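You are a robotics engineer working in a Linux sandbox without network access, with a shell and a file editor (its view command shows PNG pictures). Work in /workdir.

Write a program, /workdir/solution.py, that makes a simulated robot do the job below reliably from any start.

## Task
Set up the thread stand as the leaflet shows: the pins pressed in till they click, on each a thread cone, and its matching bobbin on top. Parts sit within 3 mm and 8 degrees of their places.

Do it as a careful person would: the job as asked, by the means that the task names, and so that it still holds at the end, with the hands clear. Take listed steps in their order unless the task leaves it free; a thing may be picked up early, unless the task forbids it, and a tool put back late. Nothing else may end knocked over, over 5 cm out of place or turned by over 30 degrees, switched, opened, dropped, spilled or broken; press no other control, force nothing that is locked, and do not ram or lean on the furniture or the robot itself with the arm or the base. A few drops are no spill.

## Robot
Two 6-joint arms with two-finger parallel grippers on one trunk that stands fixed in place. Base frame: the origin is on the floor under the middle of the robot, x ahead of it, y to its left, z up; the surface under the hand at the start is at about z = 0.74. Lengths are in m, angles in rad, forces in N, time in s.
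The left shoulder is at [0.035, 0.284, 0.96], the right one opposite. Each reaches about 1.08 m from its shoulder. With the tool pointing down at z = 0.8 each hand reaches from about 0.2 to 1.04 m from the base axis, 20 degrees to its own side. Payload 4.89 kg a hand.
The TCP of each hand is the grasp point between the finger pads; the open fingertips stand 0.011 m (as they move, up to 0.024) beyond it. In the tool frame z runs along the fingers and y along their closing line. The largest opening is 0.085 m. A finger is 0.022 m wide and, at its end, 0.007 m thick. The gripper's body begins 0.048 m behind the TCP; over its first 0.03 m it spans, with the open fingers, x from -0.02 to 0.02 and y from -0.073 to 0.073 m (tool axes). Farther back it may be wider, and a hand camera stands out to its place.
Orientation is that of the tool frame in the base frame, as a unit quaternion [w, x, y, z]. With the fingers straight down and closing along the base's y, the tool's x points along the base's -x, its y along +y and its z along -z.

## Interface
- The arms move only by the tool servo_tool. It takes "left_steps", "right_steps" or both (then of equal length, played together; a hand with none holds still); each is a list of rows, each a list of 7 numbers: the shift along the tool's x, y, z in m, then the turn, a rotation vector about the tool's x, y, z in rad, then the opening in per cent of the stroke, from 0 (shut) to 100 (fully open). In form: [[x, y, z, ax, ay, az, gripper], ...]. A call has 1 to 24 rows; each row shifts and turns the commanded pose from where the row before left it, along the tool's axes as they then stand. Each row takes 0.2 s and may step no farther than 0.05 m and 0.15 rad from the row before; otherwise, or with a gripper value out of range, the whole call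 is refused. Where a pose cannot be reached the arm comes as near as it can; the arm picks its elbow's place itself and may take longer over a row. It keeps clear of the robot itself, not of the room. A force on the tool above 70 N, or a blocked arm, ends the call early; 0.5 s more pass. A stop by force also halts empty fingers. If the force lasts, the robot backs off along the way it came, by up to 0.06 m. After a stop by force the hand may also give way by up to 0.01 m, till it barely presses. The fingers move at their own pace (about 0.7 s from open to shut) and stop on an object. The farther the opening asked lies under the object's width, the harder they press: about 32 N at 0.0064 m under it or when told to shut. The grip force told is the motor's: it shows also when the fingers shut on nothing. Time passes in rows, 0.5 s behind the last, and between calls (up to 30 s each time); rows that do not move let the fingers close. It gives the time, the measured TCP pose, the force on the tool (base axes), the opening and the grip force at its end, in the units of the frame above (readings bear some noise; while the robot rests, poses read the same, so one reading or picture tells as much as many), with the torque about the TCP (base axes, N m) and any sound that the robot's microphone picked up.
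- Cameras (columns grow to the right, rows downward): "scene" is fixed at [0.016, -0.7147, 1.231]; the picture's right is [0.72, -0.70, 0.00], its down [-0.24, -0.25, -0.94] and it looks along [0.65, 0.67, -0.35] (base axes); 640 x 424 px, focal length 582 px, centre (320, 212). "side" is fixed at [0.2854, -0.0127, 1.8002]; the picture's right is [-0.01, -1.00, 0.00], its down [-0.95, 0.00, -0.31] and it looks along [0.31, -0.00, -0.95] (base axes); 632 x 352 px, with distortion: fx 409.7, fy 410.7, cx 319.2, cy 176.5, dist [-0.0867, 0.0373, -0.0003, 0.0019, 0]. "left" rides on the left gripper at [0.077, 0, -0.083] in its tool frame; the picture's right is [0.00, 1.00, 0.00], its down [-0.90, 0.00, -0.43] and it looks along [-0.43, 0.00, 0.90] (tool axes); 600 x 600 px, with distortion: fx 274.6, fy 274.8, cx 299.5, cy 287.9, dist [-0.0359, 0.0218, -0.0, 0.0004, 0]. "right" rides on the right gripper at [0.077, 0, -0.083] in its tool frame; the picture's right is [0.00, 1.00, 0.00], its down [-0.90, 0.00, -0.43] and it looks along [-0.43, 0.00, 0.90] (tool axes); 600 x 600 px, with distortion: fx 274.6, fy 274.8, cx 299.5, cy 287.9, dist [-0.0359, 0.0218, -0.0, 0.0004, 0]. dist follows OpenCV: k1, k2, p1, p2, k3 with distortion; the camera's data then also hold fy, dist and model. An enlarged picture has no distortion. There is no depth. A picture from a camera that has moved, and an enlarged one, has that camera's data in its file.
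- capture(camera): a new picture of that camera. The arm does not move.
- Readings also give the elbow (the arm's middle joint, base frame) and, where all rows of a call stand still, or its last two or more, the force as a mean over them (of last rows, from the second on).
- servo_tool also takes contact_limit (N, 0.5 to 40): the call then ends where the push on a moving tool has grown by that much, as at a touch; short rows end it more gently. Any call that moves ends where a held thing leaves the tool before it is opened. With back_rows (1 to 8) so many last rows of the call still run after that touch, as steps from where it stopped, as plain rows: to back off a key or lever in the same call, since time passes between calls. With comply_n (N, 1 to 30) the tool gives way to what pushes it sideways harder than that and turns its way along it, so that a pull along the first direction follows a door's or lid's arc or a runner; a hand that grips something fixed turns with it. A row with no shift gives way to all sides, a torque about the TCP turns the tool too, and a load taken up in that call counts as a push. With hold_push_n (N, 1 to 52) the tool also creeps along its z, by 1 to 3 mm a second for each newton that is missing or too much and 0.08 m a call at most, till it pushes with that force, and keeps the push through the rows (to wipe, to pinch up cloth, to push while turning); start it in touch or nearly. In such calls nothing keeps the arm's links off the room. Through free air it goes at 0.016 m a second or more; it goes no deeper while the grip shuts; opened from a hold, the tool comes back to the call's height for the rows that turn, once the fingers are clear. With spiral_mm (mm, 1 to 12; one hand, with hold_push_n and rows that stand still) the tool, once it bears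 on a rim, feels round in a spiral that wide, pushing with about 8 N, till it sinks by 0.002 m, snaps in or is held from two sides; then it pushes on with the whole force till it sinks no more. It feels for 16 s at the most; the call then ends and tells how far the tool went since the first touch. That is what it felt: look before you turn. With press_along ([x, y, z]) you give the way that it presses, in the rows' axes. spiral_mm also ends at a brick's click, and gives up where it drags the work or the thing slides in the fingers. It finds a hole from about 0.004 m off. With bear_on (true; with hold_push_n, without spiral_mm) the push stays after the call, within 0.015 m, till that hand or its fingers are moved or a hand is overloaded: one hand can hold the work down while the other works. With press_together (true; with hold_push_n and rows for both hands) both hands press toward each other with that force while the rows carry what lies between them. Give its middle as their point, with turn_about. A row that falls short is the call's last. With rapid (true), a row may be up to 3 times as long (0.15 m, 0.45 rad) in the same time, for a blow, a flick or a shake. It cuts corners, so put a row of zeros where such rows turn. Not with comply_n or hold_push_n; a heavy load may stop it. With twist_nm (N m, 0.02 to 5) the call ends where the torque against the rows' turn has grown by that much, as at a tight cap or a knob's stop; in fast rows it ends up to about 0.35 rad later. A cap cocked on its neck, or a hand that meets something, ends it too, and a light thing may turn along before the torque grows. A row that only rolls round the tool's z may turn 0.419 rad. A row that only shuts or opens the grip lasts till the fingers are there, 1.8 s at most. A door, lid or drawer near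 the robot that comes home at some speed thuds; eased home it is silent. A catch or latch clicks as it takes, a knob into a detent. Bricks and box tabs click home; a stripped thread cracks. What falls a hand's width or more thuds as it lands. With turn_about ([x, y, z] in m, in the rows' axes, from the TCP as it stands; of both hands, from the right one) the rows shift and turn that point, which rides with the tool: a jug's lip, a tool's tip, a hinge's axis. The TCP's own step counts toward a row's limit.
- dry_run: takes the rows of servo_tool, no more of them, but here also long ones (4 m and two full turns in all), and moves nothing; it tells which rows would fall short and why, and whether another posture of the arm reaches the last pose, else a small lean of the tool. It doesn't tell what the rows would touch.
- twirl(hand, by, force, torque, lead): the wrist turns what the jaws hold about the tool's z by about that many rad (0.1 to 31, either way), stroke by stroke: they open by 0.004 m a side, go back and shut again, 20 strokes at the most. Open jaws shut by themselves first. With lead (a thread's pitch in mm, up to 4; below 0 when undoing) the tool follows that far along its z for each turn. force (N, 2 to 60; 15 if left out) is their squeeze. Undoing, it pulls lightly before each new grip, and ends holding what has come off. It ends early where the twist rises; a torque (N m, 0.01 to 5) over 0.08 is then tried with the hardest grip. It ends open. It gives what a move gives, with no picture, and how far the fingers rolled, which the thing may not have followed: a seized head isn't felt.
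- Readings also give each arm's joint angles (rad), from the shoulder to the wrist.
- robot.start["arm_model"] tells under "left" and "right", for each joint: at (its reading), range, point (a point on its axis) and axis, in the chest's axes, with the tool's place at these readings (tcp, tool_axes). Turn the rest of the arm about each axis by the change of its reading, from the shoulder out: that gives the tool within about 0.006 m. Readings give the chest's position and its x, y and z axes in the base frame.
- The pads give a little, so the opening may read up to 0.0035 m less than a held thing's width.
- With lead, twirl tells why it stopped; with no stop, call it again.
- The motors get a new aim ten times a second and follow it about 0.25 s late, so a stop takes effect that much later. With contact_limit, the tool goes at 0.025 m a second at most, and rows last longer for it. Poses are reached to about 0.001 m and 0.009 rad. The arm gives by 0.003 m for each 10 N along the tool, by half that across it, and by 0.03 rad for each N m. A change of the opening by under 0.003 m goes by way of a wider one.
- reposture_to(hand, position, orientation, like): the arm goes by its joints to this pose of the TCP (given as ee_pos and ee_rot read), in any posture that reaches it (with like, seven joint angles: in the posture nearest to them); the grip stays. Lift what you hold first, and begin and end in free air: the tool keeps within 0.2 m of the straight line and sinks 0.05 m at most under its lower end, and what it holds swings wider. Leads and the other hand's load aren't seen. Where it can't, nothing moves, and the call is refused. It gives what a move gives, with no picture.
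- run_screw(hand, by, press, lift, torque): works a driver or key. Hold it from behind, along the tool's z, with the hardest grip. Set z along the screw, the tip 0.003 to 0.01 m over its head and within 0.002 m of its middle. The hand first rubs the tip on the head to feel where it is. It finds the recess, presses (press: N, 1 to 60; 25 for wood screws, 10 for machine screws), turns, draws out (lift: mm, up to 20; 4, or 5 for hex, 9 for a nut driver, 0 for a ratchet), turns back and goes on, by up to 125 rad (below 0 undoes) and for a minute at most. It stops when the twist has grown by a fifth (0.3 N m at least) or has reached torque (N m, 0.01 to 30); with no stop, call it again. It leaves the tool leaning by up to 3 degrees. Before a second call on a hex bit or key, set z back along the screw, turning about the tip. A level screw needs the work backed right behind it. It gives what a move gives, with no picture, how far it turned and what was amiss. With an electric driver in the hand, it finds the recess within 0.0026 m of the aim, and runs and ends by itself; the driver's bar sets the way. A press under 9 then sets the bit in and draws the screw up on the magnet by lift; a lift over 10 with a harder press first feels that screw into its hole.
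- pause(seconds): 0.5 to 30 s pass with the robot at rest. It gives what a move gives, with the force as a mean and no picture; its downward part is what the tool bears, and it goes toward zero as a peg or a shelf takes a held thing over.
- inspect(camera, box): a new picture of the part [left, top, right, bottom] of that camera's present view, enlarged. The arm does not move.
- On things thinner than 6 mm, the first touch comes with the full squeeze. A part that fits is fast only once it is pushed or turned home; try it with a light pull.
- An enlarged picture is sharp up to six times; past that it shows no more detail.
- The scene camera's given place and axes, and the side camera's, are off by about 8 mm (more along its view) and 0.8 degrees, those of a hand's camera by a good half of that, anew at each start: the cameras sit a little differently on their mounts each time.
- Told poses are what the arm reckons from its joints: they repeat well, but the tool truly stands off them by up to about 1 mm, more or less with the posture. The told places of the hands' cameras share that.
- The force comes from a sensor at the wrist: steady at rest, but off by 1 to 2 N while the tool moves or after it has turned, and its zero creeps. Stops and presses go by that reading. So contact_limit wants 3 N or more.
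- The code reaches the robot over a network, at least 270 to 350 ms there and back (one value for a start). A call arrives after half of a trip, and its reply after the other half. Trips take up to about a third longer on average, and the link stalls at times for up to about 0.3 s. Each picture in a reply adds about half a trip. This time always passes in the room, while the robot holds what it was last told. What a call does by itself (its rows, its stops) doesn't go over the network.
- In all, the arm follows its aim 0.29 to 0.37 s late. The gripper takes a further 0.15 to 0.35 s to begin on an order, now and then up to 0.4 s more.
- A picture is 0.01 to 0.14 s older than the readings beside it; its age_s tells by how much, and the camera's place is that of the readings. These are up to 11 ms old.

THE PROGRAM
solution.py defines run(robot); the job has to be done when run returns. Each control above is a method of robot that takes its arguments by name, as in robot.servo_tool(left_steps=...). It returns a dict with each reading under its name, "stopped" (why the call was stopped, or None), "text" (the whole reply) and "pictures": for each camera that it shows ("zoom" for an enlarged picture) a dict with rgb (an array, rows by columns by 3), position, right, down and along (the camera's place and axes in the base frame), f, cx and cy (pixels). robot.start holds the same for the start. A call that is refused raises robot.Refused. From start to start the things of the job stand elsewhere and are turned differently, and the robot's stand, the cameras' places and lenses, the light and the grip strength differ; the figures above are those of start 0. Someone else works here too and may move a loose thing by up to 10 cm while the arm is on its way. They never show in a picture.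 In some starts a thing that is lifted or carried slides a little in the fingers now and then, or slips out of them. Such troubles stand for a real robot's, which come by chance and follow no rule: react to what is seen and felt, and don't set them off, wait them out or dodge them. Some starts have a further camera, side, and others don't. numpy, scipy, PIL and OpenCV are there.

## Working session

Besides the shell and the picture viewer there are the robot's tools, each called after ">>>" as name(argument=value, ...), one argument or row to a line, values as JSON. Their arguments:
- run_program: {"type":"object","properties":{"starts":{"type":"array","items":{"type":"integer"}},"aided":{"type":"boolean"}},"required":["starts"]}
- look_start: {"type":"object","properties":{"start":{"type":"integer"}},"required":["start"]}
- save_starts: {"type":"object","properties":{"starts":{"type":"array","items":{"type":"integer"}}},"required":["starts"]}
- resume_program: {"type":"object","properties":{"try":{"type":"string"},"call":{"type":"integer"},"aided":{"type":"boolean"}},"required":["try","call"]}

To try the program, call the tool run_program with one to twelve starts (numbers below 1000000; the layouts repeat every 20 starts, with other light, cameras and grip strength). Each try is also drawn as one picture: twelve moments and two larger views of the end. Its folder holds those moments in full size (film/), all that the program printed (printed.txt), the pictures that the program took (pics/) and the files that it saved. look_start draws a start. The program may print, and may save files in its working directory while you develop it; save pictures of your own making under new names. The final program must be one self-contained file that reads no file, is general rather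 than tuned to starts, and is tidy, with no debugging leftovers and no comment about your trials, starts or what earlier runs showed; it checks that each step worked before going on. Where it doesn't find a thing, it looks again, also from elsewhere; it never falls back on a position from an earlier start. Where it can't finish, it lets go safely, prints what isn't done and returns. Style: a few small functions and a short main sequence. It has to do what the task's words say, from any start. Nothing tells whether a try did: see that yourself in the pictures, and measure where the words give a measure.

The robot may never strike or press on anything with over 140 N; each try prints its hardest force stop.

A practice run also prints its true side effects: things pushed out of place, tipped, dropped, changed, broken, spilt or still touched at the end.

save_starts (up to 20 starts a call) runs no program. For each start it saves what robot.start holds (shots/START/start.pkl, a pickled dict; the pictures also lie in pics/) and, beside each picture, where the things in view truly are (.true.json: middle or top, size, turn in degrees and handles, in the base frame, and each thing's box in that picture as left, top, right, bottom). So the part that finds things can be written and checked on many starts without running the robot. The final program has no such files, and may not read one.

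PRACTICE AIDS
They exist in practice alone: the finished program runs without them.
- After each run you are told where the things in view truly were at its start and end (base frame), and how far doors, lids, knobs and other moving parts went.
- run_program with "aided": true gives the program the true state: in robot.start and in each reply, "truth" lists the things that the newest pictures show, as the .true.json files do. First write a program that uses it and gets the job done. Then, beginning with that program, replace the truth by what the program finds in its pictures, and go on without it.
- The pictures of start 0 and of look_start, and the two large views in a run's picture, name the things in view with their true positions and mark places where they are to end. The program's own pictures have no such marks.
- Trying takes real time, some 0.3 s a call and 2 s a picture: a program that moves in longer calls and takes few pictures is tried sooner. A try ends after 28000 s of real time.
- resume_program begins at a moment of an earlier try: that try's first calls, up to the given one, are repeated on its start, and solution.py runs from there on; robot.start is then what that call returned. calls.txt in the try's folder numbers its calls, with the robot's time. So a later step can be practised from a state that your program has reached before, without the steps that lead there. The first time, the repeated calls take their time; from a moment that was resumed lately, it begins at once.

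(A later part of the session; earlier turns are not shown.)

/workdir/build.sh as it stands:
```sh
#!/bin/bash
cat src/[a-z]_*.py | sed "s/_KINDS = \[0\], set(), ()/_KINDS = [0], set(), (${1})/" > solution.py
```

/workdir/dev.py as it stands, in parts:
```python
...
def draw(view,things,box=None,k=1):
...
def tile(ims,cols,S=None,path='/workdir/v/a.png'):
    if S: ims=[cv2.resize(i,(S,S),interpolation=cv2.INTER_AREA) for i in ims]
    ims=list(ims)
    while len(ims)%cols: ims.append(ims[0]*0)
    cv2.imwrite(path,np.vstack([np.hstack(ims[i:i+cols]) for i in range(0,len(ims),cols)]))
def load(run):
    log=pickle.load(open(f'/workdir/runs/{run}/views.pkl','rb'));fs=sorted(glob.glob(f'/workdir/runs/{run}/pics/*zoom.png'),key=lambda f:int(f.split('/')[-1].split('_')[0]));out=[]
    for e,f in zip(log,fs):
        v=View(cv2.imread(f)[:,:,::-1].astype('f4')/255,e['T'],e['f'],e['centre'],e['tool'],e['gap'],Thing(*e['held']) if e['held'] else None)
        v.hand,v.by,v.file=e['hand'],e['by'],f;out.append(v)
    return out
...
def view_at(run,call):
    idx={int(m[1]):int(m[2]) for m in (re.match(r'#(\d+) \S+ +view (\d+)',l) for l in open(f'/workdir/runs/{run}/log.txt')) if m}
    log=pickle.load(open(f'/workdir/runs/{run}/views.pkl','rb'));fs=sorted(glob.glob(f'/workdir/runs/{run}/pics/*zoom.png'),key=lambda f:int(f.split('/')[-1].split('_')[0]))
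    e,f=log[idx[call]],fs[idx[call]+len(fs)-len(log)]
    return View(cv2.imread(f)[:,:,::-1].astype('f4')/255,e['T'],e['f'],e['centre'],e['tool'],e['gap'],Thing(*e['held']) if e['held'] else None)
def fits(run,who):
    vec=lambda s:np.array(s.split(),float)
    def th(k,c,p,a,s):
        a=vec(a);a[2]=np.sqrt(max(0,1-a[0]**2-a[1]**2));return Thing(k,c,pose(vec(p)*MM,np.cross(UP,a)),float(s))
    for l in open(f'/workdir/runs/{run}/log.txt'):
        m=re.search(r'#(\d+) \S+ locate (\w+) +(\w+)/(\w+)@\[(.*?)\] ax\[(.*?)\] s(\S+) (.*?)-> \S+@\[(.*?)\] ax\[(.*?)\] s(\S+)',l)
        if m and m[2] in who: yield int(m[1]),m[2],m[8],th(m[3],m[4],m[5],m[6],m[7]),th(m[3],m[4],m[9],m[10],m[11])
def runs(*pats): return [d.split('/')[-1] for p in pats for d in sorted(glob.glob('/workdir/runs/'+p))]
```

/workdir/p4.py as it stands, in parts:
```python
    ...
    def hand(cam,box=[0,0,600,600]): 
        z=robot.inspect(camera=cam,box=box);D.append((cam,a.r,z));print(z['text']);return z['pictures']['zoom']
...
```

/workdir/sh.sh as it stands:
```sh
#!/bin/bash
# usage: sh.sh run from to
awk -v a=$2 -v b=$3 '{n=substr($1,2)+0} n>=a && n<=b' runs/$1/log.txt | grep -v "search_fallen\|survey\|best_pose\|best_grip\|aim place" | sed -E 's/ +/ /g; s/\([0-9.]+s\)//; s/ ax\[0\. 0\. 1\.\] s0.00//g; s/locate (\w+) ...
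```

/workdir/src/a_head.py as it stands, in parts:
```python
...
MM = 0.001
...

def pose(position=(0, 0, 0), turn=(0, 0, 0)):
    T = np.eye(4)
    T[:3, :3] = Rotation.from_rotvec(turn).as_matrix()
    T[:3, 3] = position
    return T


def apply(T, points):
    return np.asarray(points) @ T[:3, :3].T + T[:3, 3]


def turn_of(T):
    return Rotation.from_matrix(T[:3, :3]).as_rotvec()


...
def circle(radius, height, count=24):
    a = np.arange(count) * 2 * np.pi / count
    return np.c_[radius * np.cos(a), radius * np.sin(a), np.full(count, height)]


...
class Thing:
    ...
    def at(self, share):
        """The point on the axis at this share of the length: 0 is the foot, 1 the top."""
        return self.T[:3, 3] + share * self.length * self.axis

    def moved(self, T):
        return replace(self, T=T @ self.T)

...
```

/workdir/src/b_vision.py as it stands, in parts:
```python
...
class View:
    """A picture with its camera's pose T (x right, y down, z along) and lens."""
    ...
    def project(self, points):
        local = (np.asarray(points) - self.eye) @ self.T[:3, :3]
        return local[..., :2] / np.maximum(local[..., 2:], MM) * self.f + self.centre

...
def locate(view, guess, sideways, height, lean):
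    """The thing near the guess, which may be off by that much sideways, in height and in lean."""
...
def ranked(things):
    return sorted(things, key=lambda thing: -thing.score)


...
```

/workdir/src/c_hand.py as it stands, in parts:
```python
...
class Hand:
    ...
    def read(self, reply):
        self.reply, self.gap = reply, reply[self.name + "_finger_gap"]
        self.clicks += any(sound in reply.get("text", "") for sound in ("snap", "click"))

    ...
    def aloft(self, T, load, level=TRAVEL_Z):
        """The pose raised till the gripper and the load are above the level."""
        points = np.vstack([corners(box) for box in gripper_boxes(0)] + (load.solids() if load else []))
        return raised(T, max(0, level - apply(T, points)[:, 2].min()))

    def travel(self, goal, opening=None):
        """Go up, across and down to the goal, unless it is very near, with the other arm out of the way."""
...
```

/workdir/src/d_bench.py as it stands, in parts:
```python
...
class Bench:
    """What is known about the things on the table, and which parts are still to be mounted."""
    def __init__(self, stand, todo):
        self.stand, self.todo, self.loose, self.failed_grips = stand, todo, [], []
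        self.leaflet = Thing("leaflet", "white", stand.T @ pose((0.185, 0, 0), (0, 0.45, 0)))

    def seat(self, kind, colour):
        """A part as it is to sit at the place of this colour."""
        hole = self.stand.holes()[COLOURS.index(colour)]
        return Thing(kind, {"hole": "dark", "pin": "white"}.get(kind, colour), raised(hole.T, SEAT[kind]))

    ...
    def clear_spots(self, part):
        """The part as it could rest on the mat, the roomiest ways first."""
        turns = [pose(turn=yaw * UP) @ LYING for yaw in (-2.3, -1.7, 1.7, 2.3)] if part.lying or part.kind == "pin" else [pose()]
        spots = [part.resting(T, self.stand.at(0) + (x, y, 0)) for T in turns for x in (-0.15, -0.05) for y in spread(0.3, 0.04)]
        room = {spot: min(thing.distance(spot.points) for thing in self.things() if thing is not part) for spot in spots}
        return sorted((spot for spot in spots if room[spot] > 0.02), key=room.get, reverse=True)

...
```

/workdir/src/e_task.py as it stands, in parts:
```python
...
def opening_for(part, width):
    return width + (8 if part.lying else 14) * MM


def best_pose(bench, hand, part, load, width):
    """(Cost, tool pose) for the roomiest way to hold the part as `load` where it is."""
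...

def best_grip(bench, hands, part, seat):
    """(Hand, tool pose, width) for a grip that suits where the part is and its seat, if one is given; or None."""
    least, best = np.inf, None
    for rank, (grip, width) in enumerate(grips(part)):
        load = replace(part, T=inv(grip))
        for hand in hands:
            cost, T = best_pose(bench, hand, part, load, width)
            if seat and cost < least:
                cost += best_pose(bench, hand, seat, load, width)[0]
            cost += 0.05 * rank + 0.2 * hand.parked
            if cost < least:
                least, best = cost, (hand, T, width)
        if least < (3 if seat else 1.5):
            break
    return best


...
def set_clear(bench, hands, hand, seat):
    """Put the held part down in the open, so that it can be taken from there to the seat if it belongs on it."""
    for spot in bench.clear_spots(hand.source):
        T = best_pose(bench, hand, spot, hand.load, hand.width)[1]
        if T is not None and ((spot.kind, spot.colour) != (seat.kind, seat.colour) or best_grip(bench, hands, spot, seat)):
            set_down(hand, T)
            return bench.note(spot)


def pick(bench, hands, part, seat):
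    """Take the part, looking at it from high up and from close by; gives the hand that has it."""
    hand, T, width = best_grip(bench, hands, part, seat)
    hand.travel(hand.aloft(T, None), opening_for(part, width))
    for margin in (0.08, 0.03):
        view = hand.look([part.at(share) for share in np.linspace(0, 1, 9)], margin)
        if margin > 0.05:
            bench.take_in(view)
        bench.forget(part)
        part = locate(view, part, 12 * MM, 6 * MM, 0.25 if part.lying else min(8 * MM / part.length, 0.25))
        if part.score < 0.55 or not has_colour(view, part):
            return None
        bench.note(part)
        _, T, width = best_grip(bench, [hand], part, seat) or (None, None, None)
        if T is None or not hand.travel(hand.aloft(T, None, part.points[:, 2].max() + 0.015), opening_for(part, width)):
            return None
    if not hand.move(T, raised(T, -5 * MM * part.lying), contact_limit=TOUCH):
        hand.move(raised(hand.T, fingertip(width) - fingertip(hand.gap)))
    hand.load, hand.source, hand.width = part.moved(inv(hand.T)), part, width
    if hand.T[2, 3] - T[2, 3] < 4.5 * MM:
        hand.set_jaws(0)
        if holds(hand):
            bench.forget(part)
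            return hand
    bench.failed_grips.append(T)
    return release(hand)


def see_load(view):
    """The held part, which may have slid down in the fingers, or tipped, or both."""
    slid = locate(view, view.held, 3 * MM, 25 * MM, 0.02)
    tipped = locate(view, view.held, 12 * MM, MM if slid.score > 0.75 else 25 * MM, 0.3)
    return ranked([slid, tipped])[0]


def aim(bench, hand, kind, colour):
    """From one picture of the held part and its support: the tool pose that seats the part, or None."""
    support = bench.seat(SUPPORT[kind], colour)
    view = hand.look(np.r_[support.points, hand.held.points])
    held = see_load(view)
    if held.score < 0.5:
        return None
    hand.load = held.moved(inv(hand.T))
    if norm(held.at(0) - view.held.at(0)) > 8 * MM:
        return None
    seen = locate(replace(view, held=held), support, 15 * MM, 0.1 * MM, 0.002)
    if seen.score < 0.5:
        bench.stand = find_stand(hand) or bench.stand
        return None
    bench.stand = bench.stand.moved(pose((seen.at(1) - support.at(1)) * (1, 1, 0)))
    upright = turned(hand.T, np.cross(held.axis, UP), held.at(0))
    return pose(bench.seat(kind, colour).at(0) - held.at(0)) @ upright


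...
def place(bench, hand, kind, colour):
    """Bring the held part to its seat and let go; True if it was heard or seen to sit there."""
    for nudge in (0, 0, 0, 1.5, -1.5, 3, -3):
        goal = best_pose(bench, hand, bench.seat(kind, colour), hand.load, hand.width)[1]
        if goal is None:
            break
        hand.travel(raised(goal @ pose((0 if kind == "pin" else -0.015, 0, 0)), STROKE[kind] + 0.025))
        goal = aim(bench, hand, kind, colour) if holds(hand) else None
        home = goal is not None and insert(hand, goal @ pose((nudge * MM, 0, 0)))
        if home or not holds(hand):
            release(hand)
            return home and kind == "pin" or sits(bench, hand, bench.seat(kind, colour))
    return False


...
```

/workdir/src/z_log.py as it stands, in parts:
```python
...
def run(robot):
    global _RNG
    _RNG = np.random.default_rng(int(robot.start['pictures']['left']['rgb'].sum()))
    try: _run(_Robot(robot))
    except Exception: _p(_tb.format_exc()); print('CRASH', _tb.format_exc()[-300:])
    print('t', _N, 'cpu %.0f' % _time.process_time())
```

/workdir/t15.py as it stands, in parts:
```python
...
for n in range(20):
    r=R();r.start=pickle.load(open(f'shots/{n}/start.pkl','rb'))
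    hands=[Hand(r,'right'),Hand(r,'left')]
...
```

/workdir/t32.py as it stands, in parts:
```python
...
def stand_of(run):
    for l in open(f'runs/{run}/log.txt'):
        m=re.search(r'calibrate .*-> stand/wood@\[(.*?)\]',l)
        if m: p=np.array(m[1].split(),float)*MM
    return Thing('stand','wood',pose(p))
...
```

View /workdir/v/a.png

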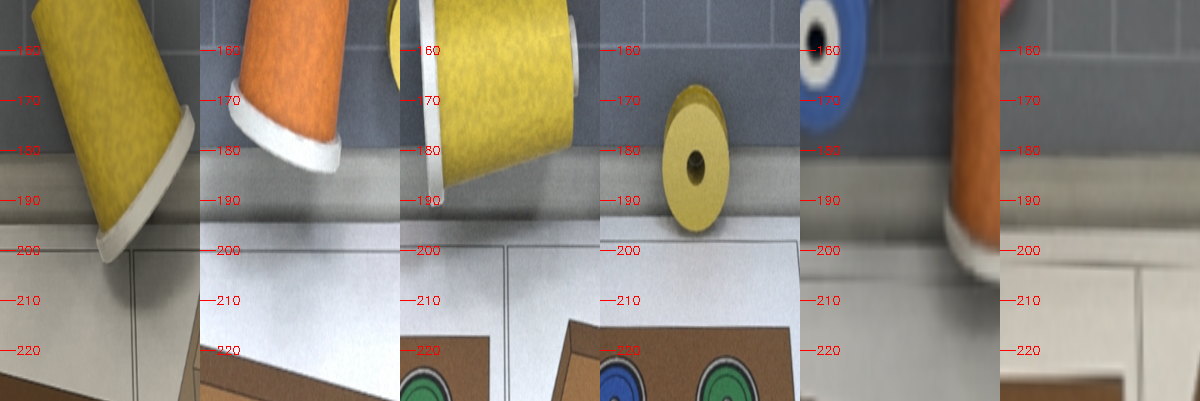

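```bash
cd /workdir && python - <<'E'
p='src/d_bench.py';s=open(p).read()
s=s.replace('(0.185, 0, 0)','(0.194, 0, 0)')
open(p,'w').write(s)
p='src/e_task.py';s=open(p).read()
s=s.replace('''def best_grip(bench, hands, part, seat):''','''def best_grip(bench, hands, part, seat, limit=np.inf):''').replace("least, best = np.inf, None","least, best = limit, None")
s=s.replace('''    for spot in bench.clear_spots(hand.source):
        T = best_pose(bench, hand, spot, hand.load, hand.width)[1]
        if T is not None and ((spot.kind, spot.colour) != (seat.kind, seat.colour) or best_grip(bench, hands, spot, seat)):
''','''    belongs = (hand.load.kind, hand.load.colour) == (seat.kind, seat.colour)
    for limit, spot in product((7, np.inf), bench.clear_spots(hand.source)):
        T = best_pose(bench, hand, spot, hand.load, hand.width)[1]
        if T is not None and (not belongs or best_grip(bench, hands, spot, seat, limit)):
''')
s=s.replace('''    hand.travel(hand.aloft(T, None), opening_for(part, width))
    for margin''','''    grip = inv(part.T) @ T
    hand.travel(hand.aloft(T, None), opening_for(part, width))
    for margin''')
s=s.replace('''or (None, None, None)
        if T is None or not hand.travel''','''or (hand, part.T @ grip, width)
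        if not hand.travel''')
a=s.index('    slid = locate');b=s.index('def aim(')
s=s[:a]+'''    held = locate(view, view.held, 3 * MM, 25 * MM, 0.02)
    for play in ((12 * MM, MM, 0.3), (12 * MM, 25 * MM, 0.3), (25 * MM, 25 * MM, 1.0)):
        held = ranked([held, locate(view, view.held, *play)])[0]
        if held.score > 0.75:
            break
    return held


'''+s[b:]
open(p,'w').write(s)
E
cat > t38.py <<'E'
from t35 import *
ims=[]
for c in (290,292,296):
    v=view_at('016_start13',c);v.held=view_at('016_start13',290).held.moved(v.tool@inv(view_at('016_start13',290).tool));t=time.time();h=see_load(v);print(h.at(.5),h.axis,h.score,time.time()-t);ims.append(draw(replace(v,held=None),[h]))
for n in (1,4):
  p=pickle.load(open(f'shots/{n}/start.pkl','rb'))['pictures']['scene']
  v=View(p['rgb']/255,pose(p['position'],turn_of(np.transpose([p[k] for k in('right','down','along')]))),p['f'],np.array([p['cx'],p['cy']]),pose((5,5,5)),0)
  b=Bench(stand_of(f'016_start{n}'),[]);im=p['rgb'][:,:,::-1].copy()
  cv2.polylines(im,[v.project(apply(b.leaflet.T,MM*np.array([(0,-230,0),(0,230,0),(0,230,330),(0,-230,330)]))).astype('i4')],True,(0,0,255))
  for q in v.project(b.stand.points): cv2.circle(im,tuple(q.astype(int).tolist()),1,(0,255,0))
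  ims.append(im[50:400,290:640])
tile(ims,5,290)
for k in ('pin','cone','bobbin'):
    d={}
    for r in runs('012*'):
        for n,who,a,g,f in fits(r,('see_load',)):
            if g.kind==k: d[r,n]=max(d.get((r,n),0),f.score)
    print(k,np.percentile(list(d.values()),[0,5,25,50]))
E
python t38.py
```

```text
[0.62 0.09 0.93] [0.1 0.  1. ] 0.5889396269252324 12.950822114944458
[0.61 0.09 0.91] [-0.1  -0.01  0.99] 0.4393985623630617 13.274304628372192
[0.62 0.09 0.9 ] [ 0.04 -0.11  0.99] 0.5613346090233127 13.250614643096924
pin [0.37 0.4  0.43 0.46]
cone [0.9  0.91 0.92 0.94]
bobbin [0.83 0.88 0.91 0.94]
```

View /workdir/v/a.png

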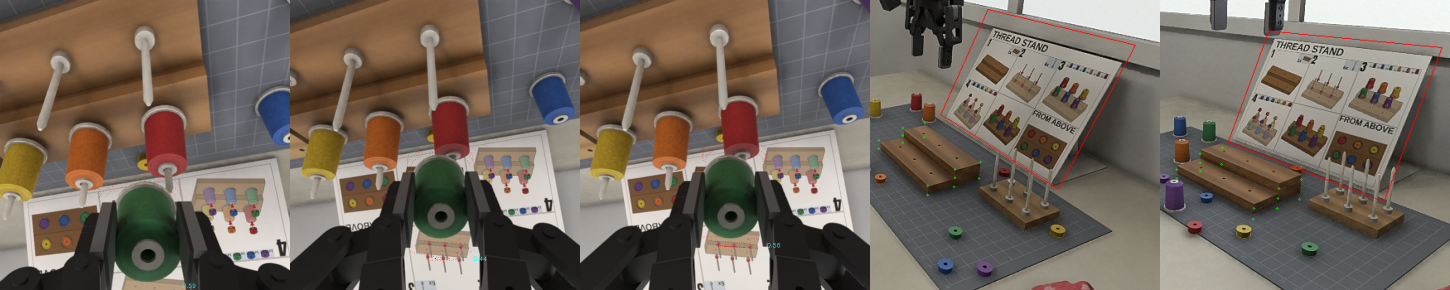

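```bash
cd /workdir && ./sh.sh 016_start13 284 289 170 | grep -v view; echo;  ./sh.sh 016_start13 301 331 170 | grep -v " view\|-> cone.*s0.[0-5]" | grep -v "^#3[12][0-9] l .*gap 4"
```

```text
#284 l 2 [502.3 317.4 817.9] F [-1.7, 0.4, 3.6] gap 41.2 0.1 
#285 l 3 cl4 [502.4 317.8 762. ] F [-0.5, 0.8, 1.8] gap 41.2 0.0 stopped in row 3 (left hand): TOUCH
#286 l 1 [502.3 317.7 763. ] F [-0.3, 0.6, 0.1] gap 41.2 0.0 
#287 l 1 [502.3 317.7 763. ] F [-0.9, 0.5, 0.5] gap 32.4 31.8 
#287 TRUE green thread cone [0.486, 0.3, 0.76] tilt 95 [0.73, 0.79]
#287 pick -> left 
#288 l 24 [608.3 90.8 952.1] F [0.2, -5.3, 0.6] gap 31.6 32.4 
#288 TRUE green thread cone [0.635, 0.084, 0.932] tilt 41 [0.892, 0.971]
#289 l 3 [609.3 90.2 936.5] F [0.1, -6.6, 1.5] gap 31.6 32.0 
#289 TRUE green thread cone [0.636, 0.083, 0.916] tilt 41 [0.877, 0.955]

#301 l 2 [606.8 95.4 916.7] F [0.1, -6.5, 0.2] gap 31.6 32.2 
#301 TRUE green thread cone [0.635, 0.088, 0.898] tilt 46 [0.859, 0.938]
#302 place place left cone green -> False 
#303 l 24 [488. 303.8 833.3] F [0.3, 0.2, 0.7] gap 31.6 31.7 
#303 TRUE green thread cone [0.474, 0.289, 0.806] tilt 48 [0.766, 0.845]
#304 l 2 [487.8 303.5 803.3] F [0.1, -0.1, 4.5] gap 31.6 32.0 
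#304 TRUE green thread cone [0.474, 0.289, 0.776] tilt 48 [0.736, 0.815]
#305 l 2 cl4 [487.8 303.5 802.9] F [-0.6, 1.2, -0.8] gap 31.6 31.5 stopped in row 1 (left hand): TOUCH
#305 TRUE green thread cone [0.474, 0.289, 0.776] tilt 50 [0.736, 0.815]
#306 l 1 [487.8 303.5 803.1] F [-0.9, 1.3, -0.6] gap 41.6 0.0 
#306 TRUE green thread cone [0.489, 0.304, 0.76] tilt 95 [0.731, 0.79]
#307 l 4 [487.5 303.6 921.8] F [-0.9, 1.1, -1.0] gap 41.6 0.1 
#307 set_down mount left -> None 
#308 l 18 [ 527.4 304.1 1020.8] F [-1.5, -3.8, -0.9] gap 41.6 0.0 
#311 note cone/green@[469.4 284.4 762.1] ax[ 0.691 0.716 -0.099] s0.82
#311 choose -> (cone/green@[469.4 284.4 762.1] ax[ 0.691 0.716 -0.099] s0.82 cone/green@[601.9 94.2 774. ]) 
#313 pick -> cone/green@[468.7 284.2 761.3] ax[ 0.692 0.717 -0.084] s0.74 
#315 pick -> cone/green@[468.8 284.3 761.8] ax[ 0.691 0.717 -0.086] s0.91 
#319 l 1 [505.9 321.8 763.2] F [-0.6, 0.7, -1.2] gap 32.4 31.8 
#319 pick -> left 
#320 l 24 [609.6 91.7 952.8] F [0.4, -4.7, -0.1] gap 32.4 31.8 
#320 TRUE green thread cone [0.614, 0.09, 0.928] tilt 0 [0.9, 0.956]
#321 l 2 [609.1 91. 937. ] F [0.2, -5.3, 0.4] gap 32.4 31.8 
#321 TRUE green thread cone [0.614, 0.09, 0.912] tilt 0 [0.884, 0.941]
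#322 see_load -> cone/green@[613.7 89.9 884.2] ax[-0.002 -0.005 1. ] s0.94 
#322 see_load -> cone/green@[613.6 90. 884.3] ax[-0.004 -0.004 1. ] s0.94 
#322 aim -> pin/white@[601.4 94.6 753. ] ax[0. 0. 1.] s0.74 
#323 l 2 [596.5 95.9 909.7] F [1.7, -5.5, 1.0] gap 32.4 31.9 
#323 TRUE green thread cone [0.601, 0.095, 0.885] tilt 0 [0.857, 0.913]
#324 l 3 cl4 [597.9 95.8 826.5] F [-0.8, 0.1, -0.4] gap 32.4 31.8 stopped in row 3 (left hand): TOUCH
#324 TRUE green thread cone [0.602, 0.094, 0.802] tilt 0 [0.774, 0.83]
#325 l 1 [597.3 96. 826.6] F [-1.1, -1.5, 0.2] gap 32.4 31.5 
#325 TRUE green thread cone [0.602, 0.095, 0.802] tilt 0 [0.774, 0.83]
#325 insert place left T[596.4 95.7 826.5][-0.265 -0.496 -0.003] -> True 
#327 DEVFAIL cone green DEV CAP
#327 choose -> (cone/blue@[722. 214. 742.9] ax[ 0. -0. 1.] s0.95 cone/blue@[601.4 20.6 774. ]) 
#329 pick -> cone/blue@[722.5 214.1 742.6] ax[-0. 0.001 1. ] s0.90 
#330 l 8 [723.2 214.1 838.2] F [-1.1, 0.8, -0.1] gap 47.2 0.1 
#331 pick -> cone/blue@[722.6 214. 742.8] ax[-0.002 0.001 1. ] s0.96 
```

```bash
cd /workdir && cat > t39.py <<'E'
from dev import *
for who in ('see_load','aim','pick'):
  for k in ('hole','pin','cone','bobbin'):
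    d={}
    for r in runs('013_start[03]','013_start15','014*','016*'):
        for n,w,a,g,f in fits(r,(who,)):
            if g.kind==k: d[r,n]=max(d.get((r,n),0),f.score)
    if d: print(who,k,len(d),np.percentile(list(d.values()),[0,5,25,50]),[(r[1:3]+r[9:],n,s) for (r,n),s in d.items() if .5<=s<.68][:14])
E
python t39.py
```

```text
see_load pin 69 [0.81 0.9  0.93 0.95] []
see_load cone 53 [0.4  0.43 0.92 0.94] [('1613', 290, 0.59)]
see_load bobbin 34 [0.87 0.89 0.93 0.94] []
aim hole 67 [0.9  0.97 0.99 0.99] []
aim pin 46 [0.56 0.6  0.81 0.87] [('161', 273, 0.65), ('161', 306, 0.58), ('161', 392, 0.59), ('1613', 372, 0.56), ('164', 259, 0.64)]
aim cone 34 [0.18 0.2  0.23 0.29] []
pick pin 184 [0.57 0.81 0.91 0.93] [('130', 219, 0.57), ('130', 231, 0.67), ('133', 166, 0.65)]
pick cone 279 [0.26 0.46 0.78 0.91] [('141', 325, 0.5), ('141', 416, 0.51), ('144', 168, 0.66), ('144', 185, 0.57), ('144', 278, 0.5), ('144', 295, 0.52), ('144', 312, 0.5), ('144', 406, 0.54), ('144', 412, 0.56), ('144', 464, 0.56)]
pick bobbin 95 [0.27 0.8  0.86 0.88] []
```

```bash
cd /workdir && python - <<'E'
p='src/e_task.py';s=open(p).read()
a=s.index('    held = locate(view, view.held, 3 * MM');b=s.index('def aim(')
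s=s[:a]+'''    slid = locate(view, view.held, 3 * MM, 25 * MM, 0.02)
    tipped = locate(view, view.held, 12 * MM, MM if slid.score > 0.75 else 25 * MM, 0.3)
    return ranked([slid, tipped])[0]


'''+s[b:]
s=s.replace("if held.score < 0.5:","if held.score < 0.65:").replace("STROKE[kind] + 0.025","STROKE[kind] + 0.03")
open(p,'w').write(s)
E
./build.sh; grep -n "_KINDS = " solution.py
```

```text
1025:_DROP, _DROPPED, _KINDS = [0], set(), ()
```

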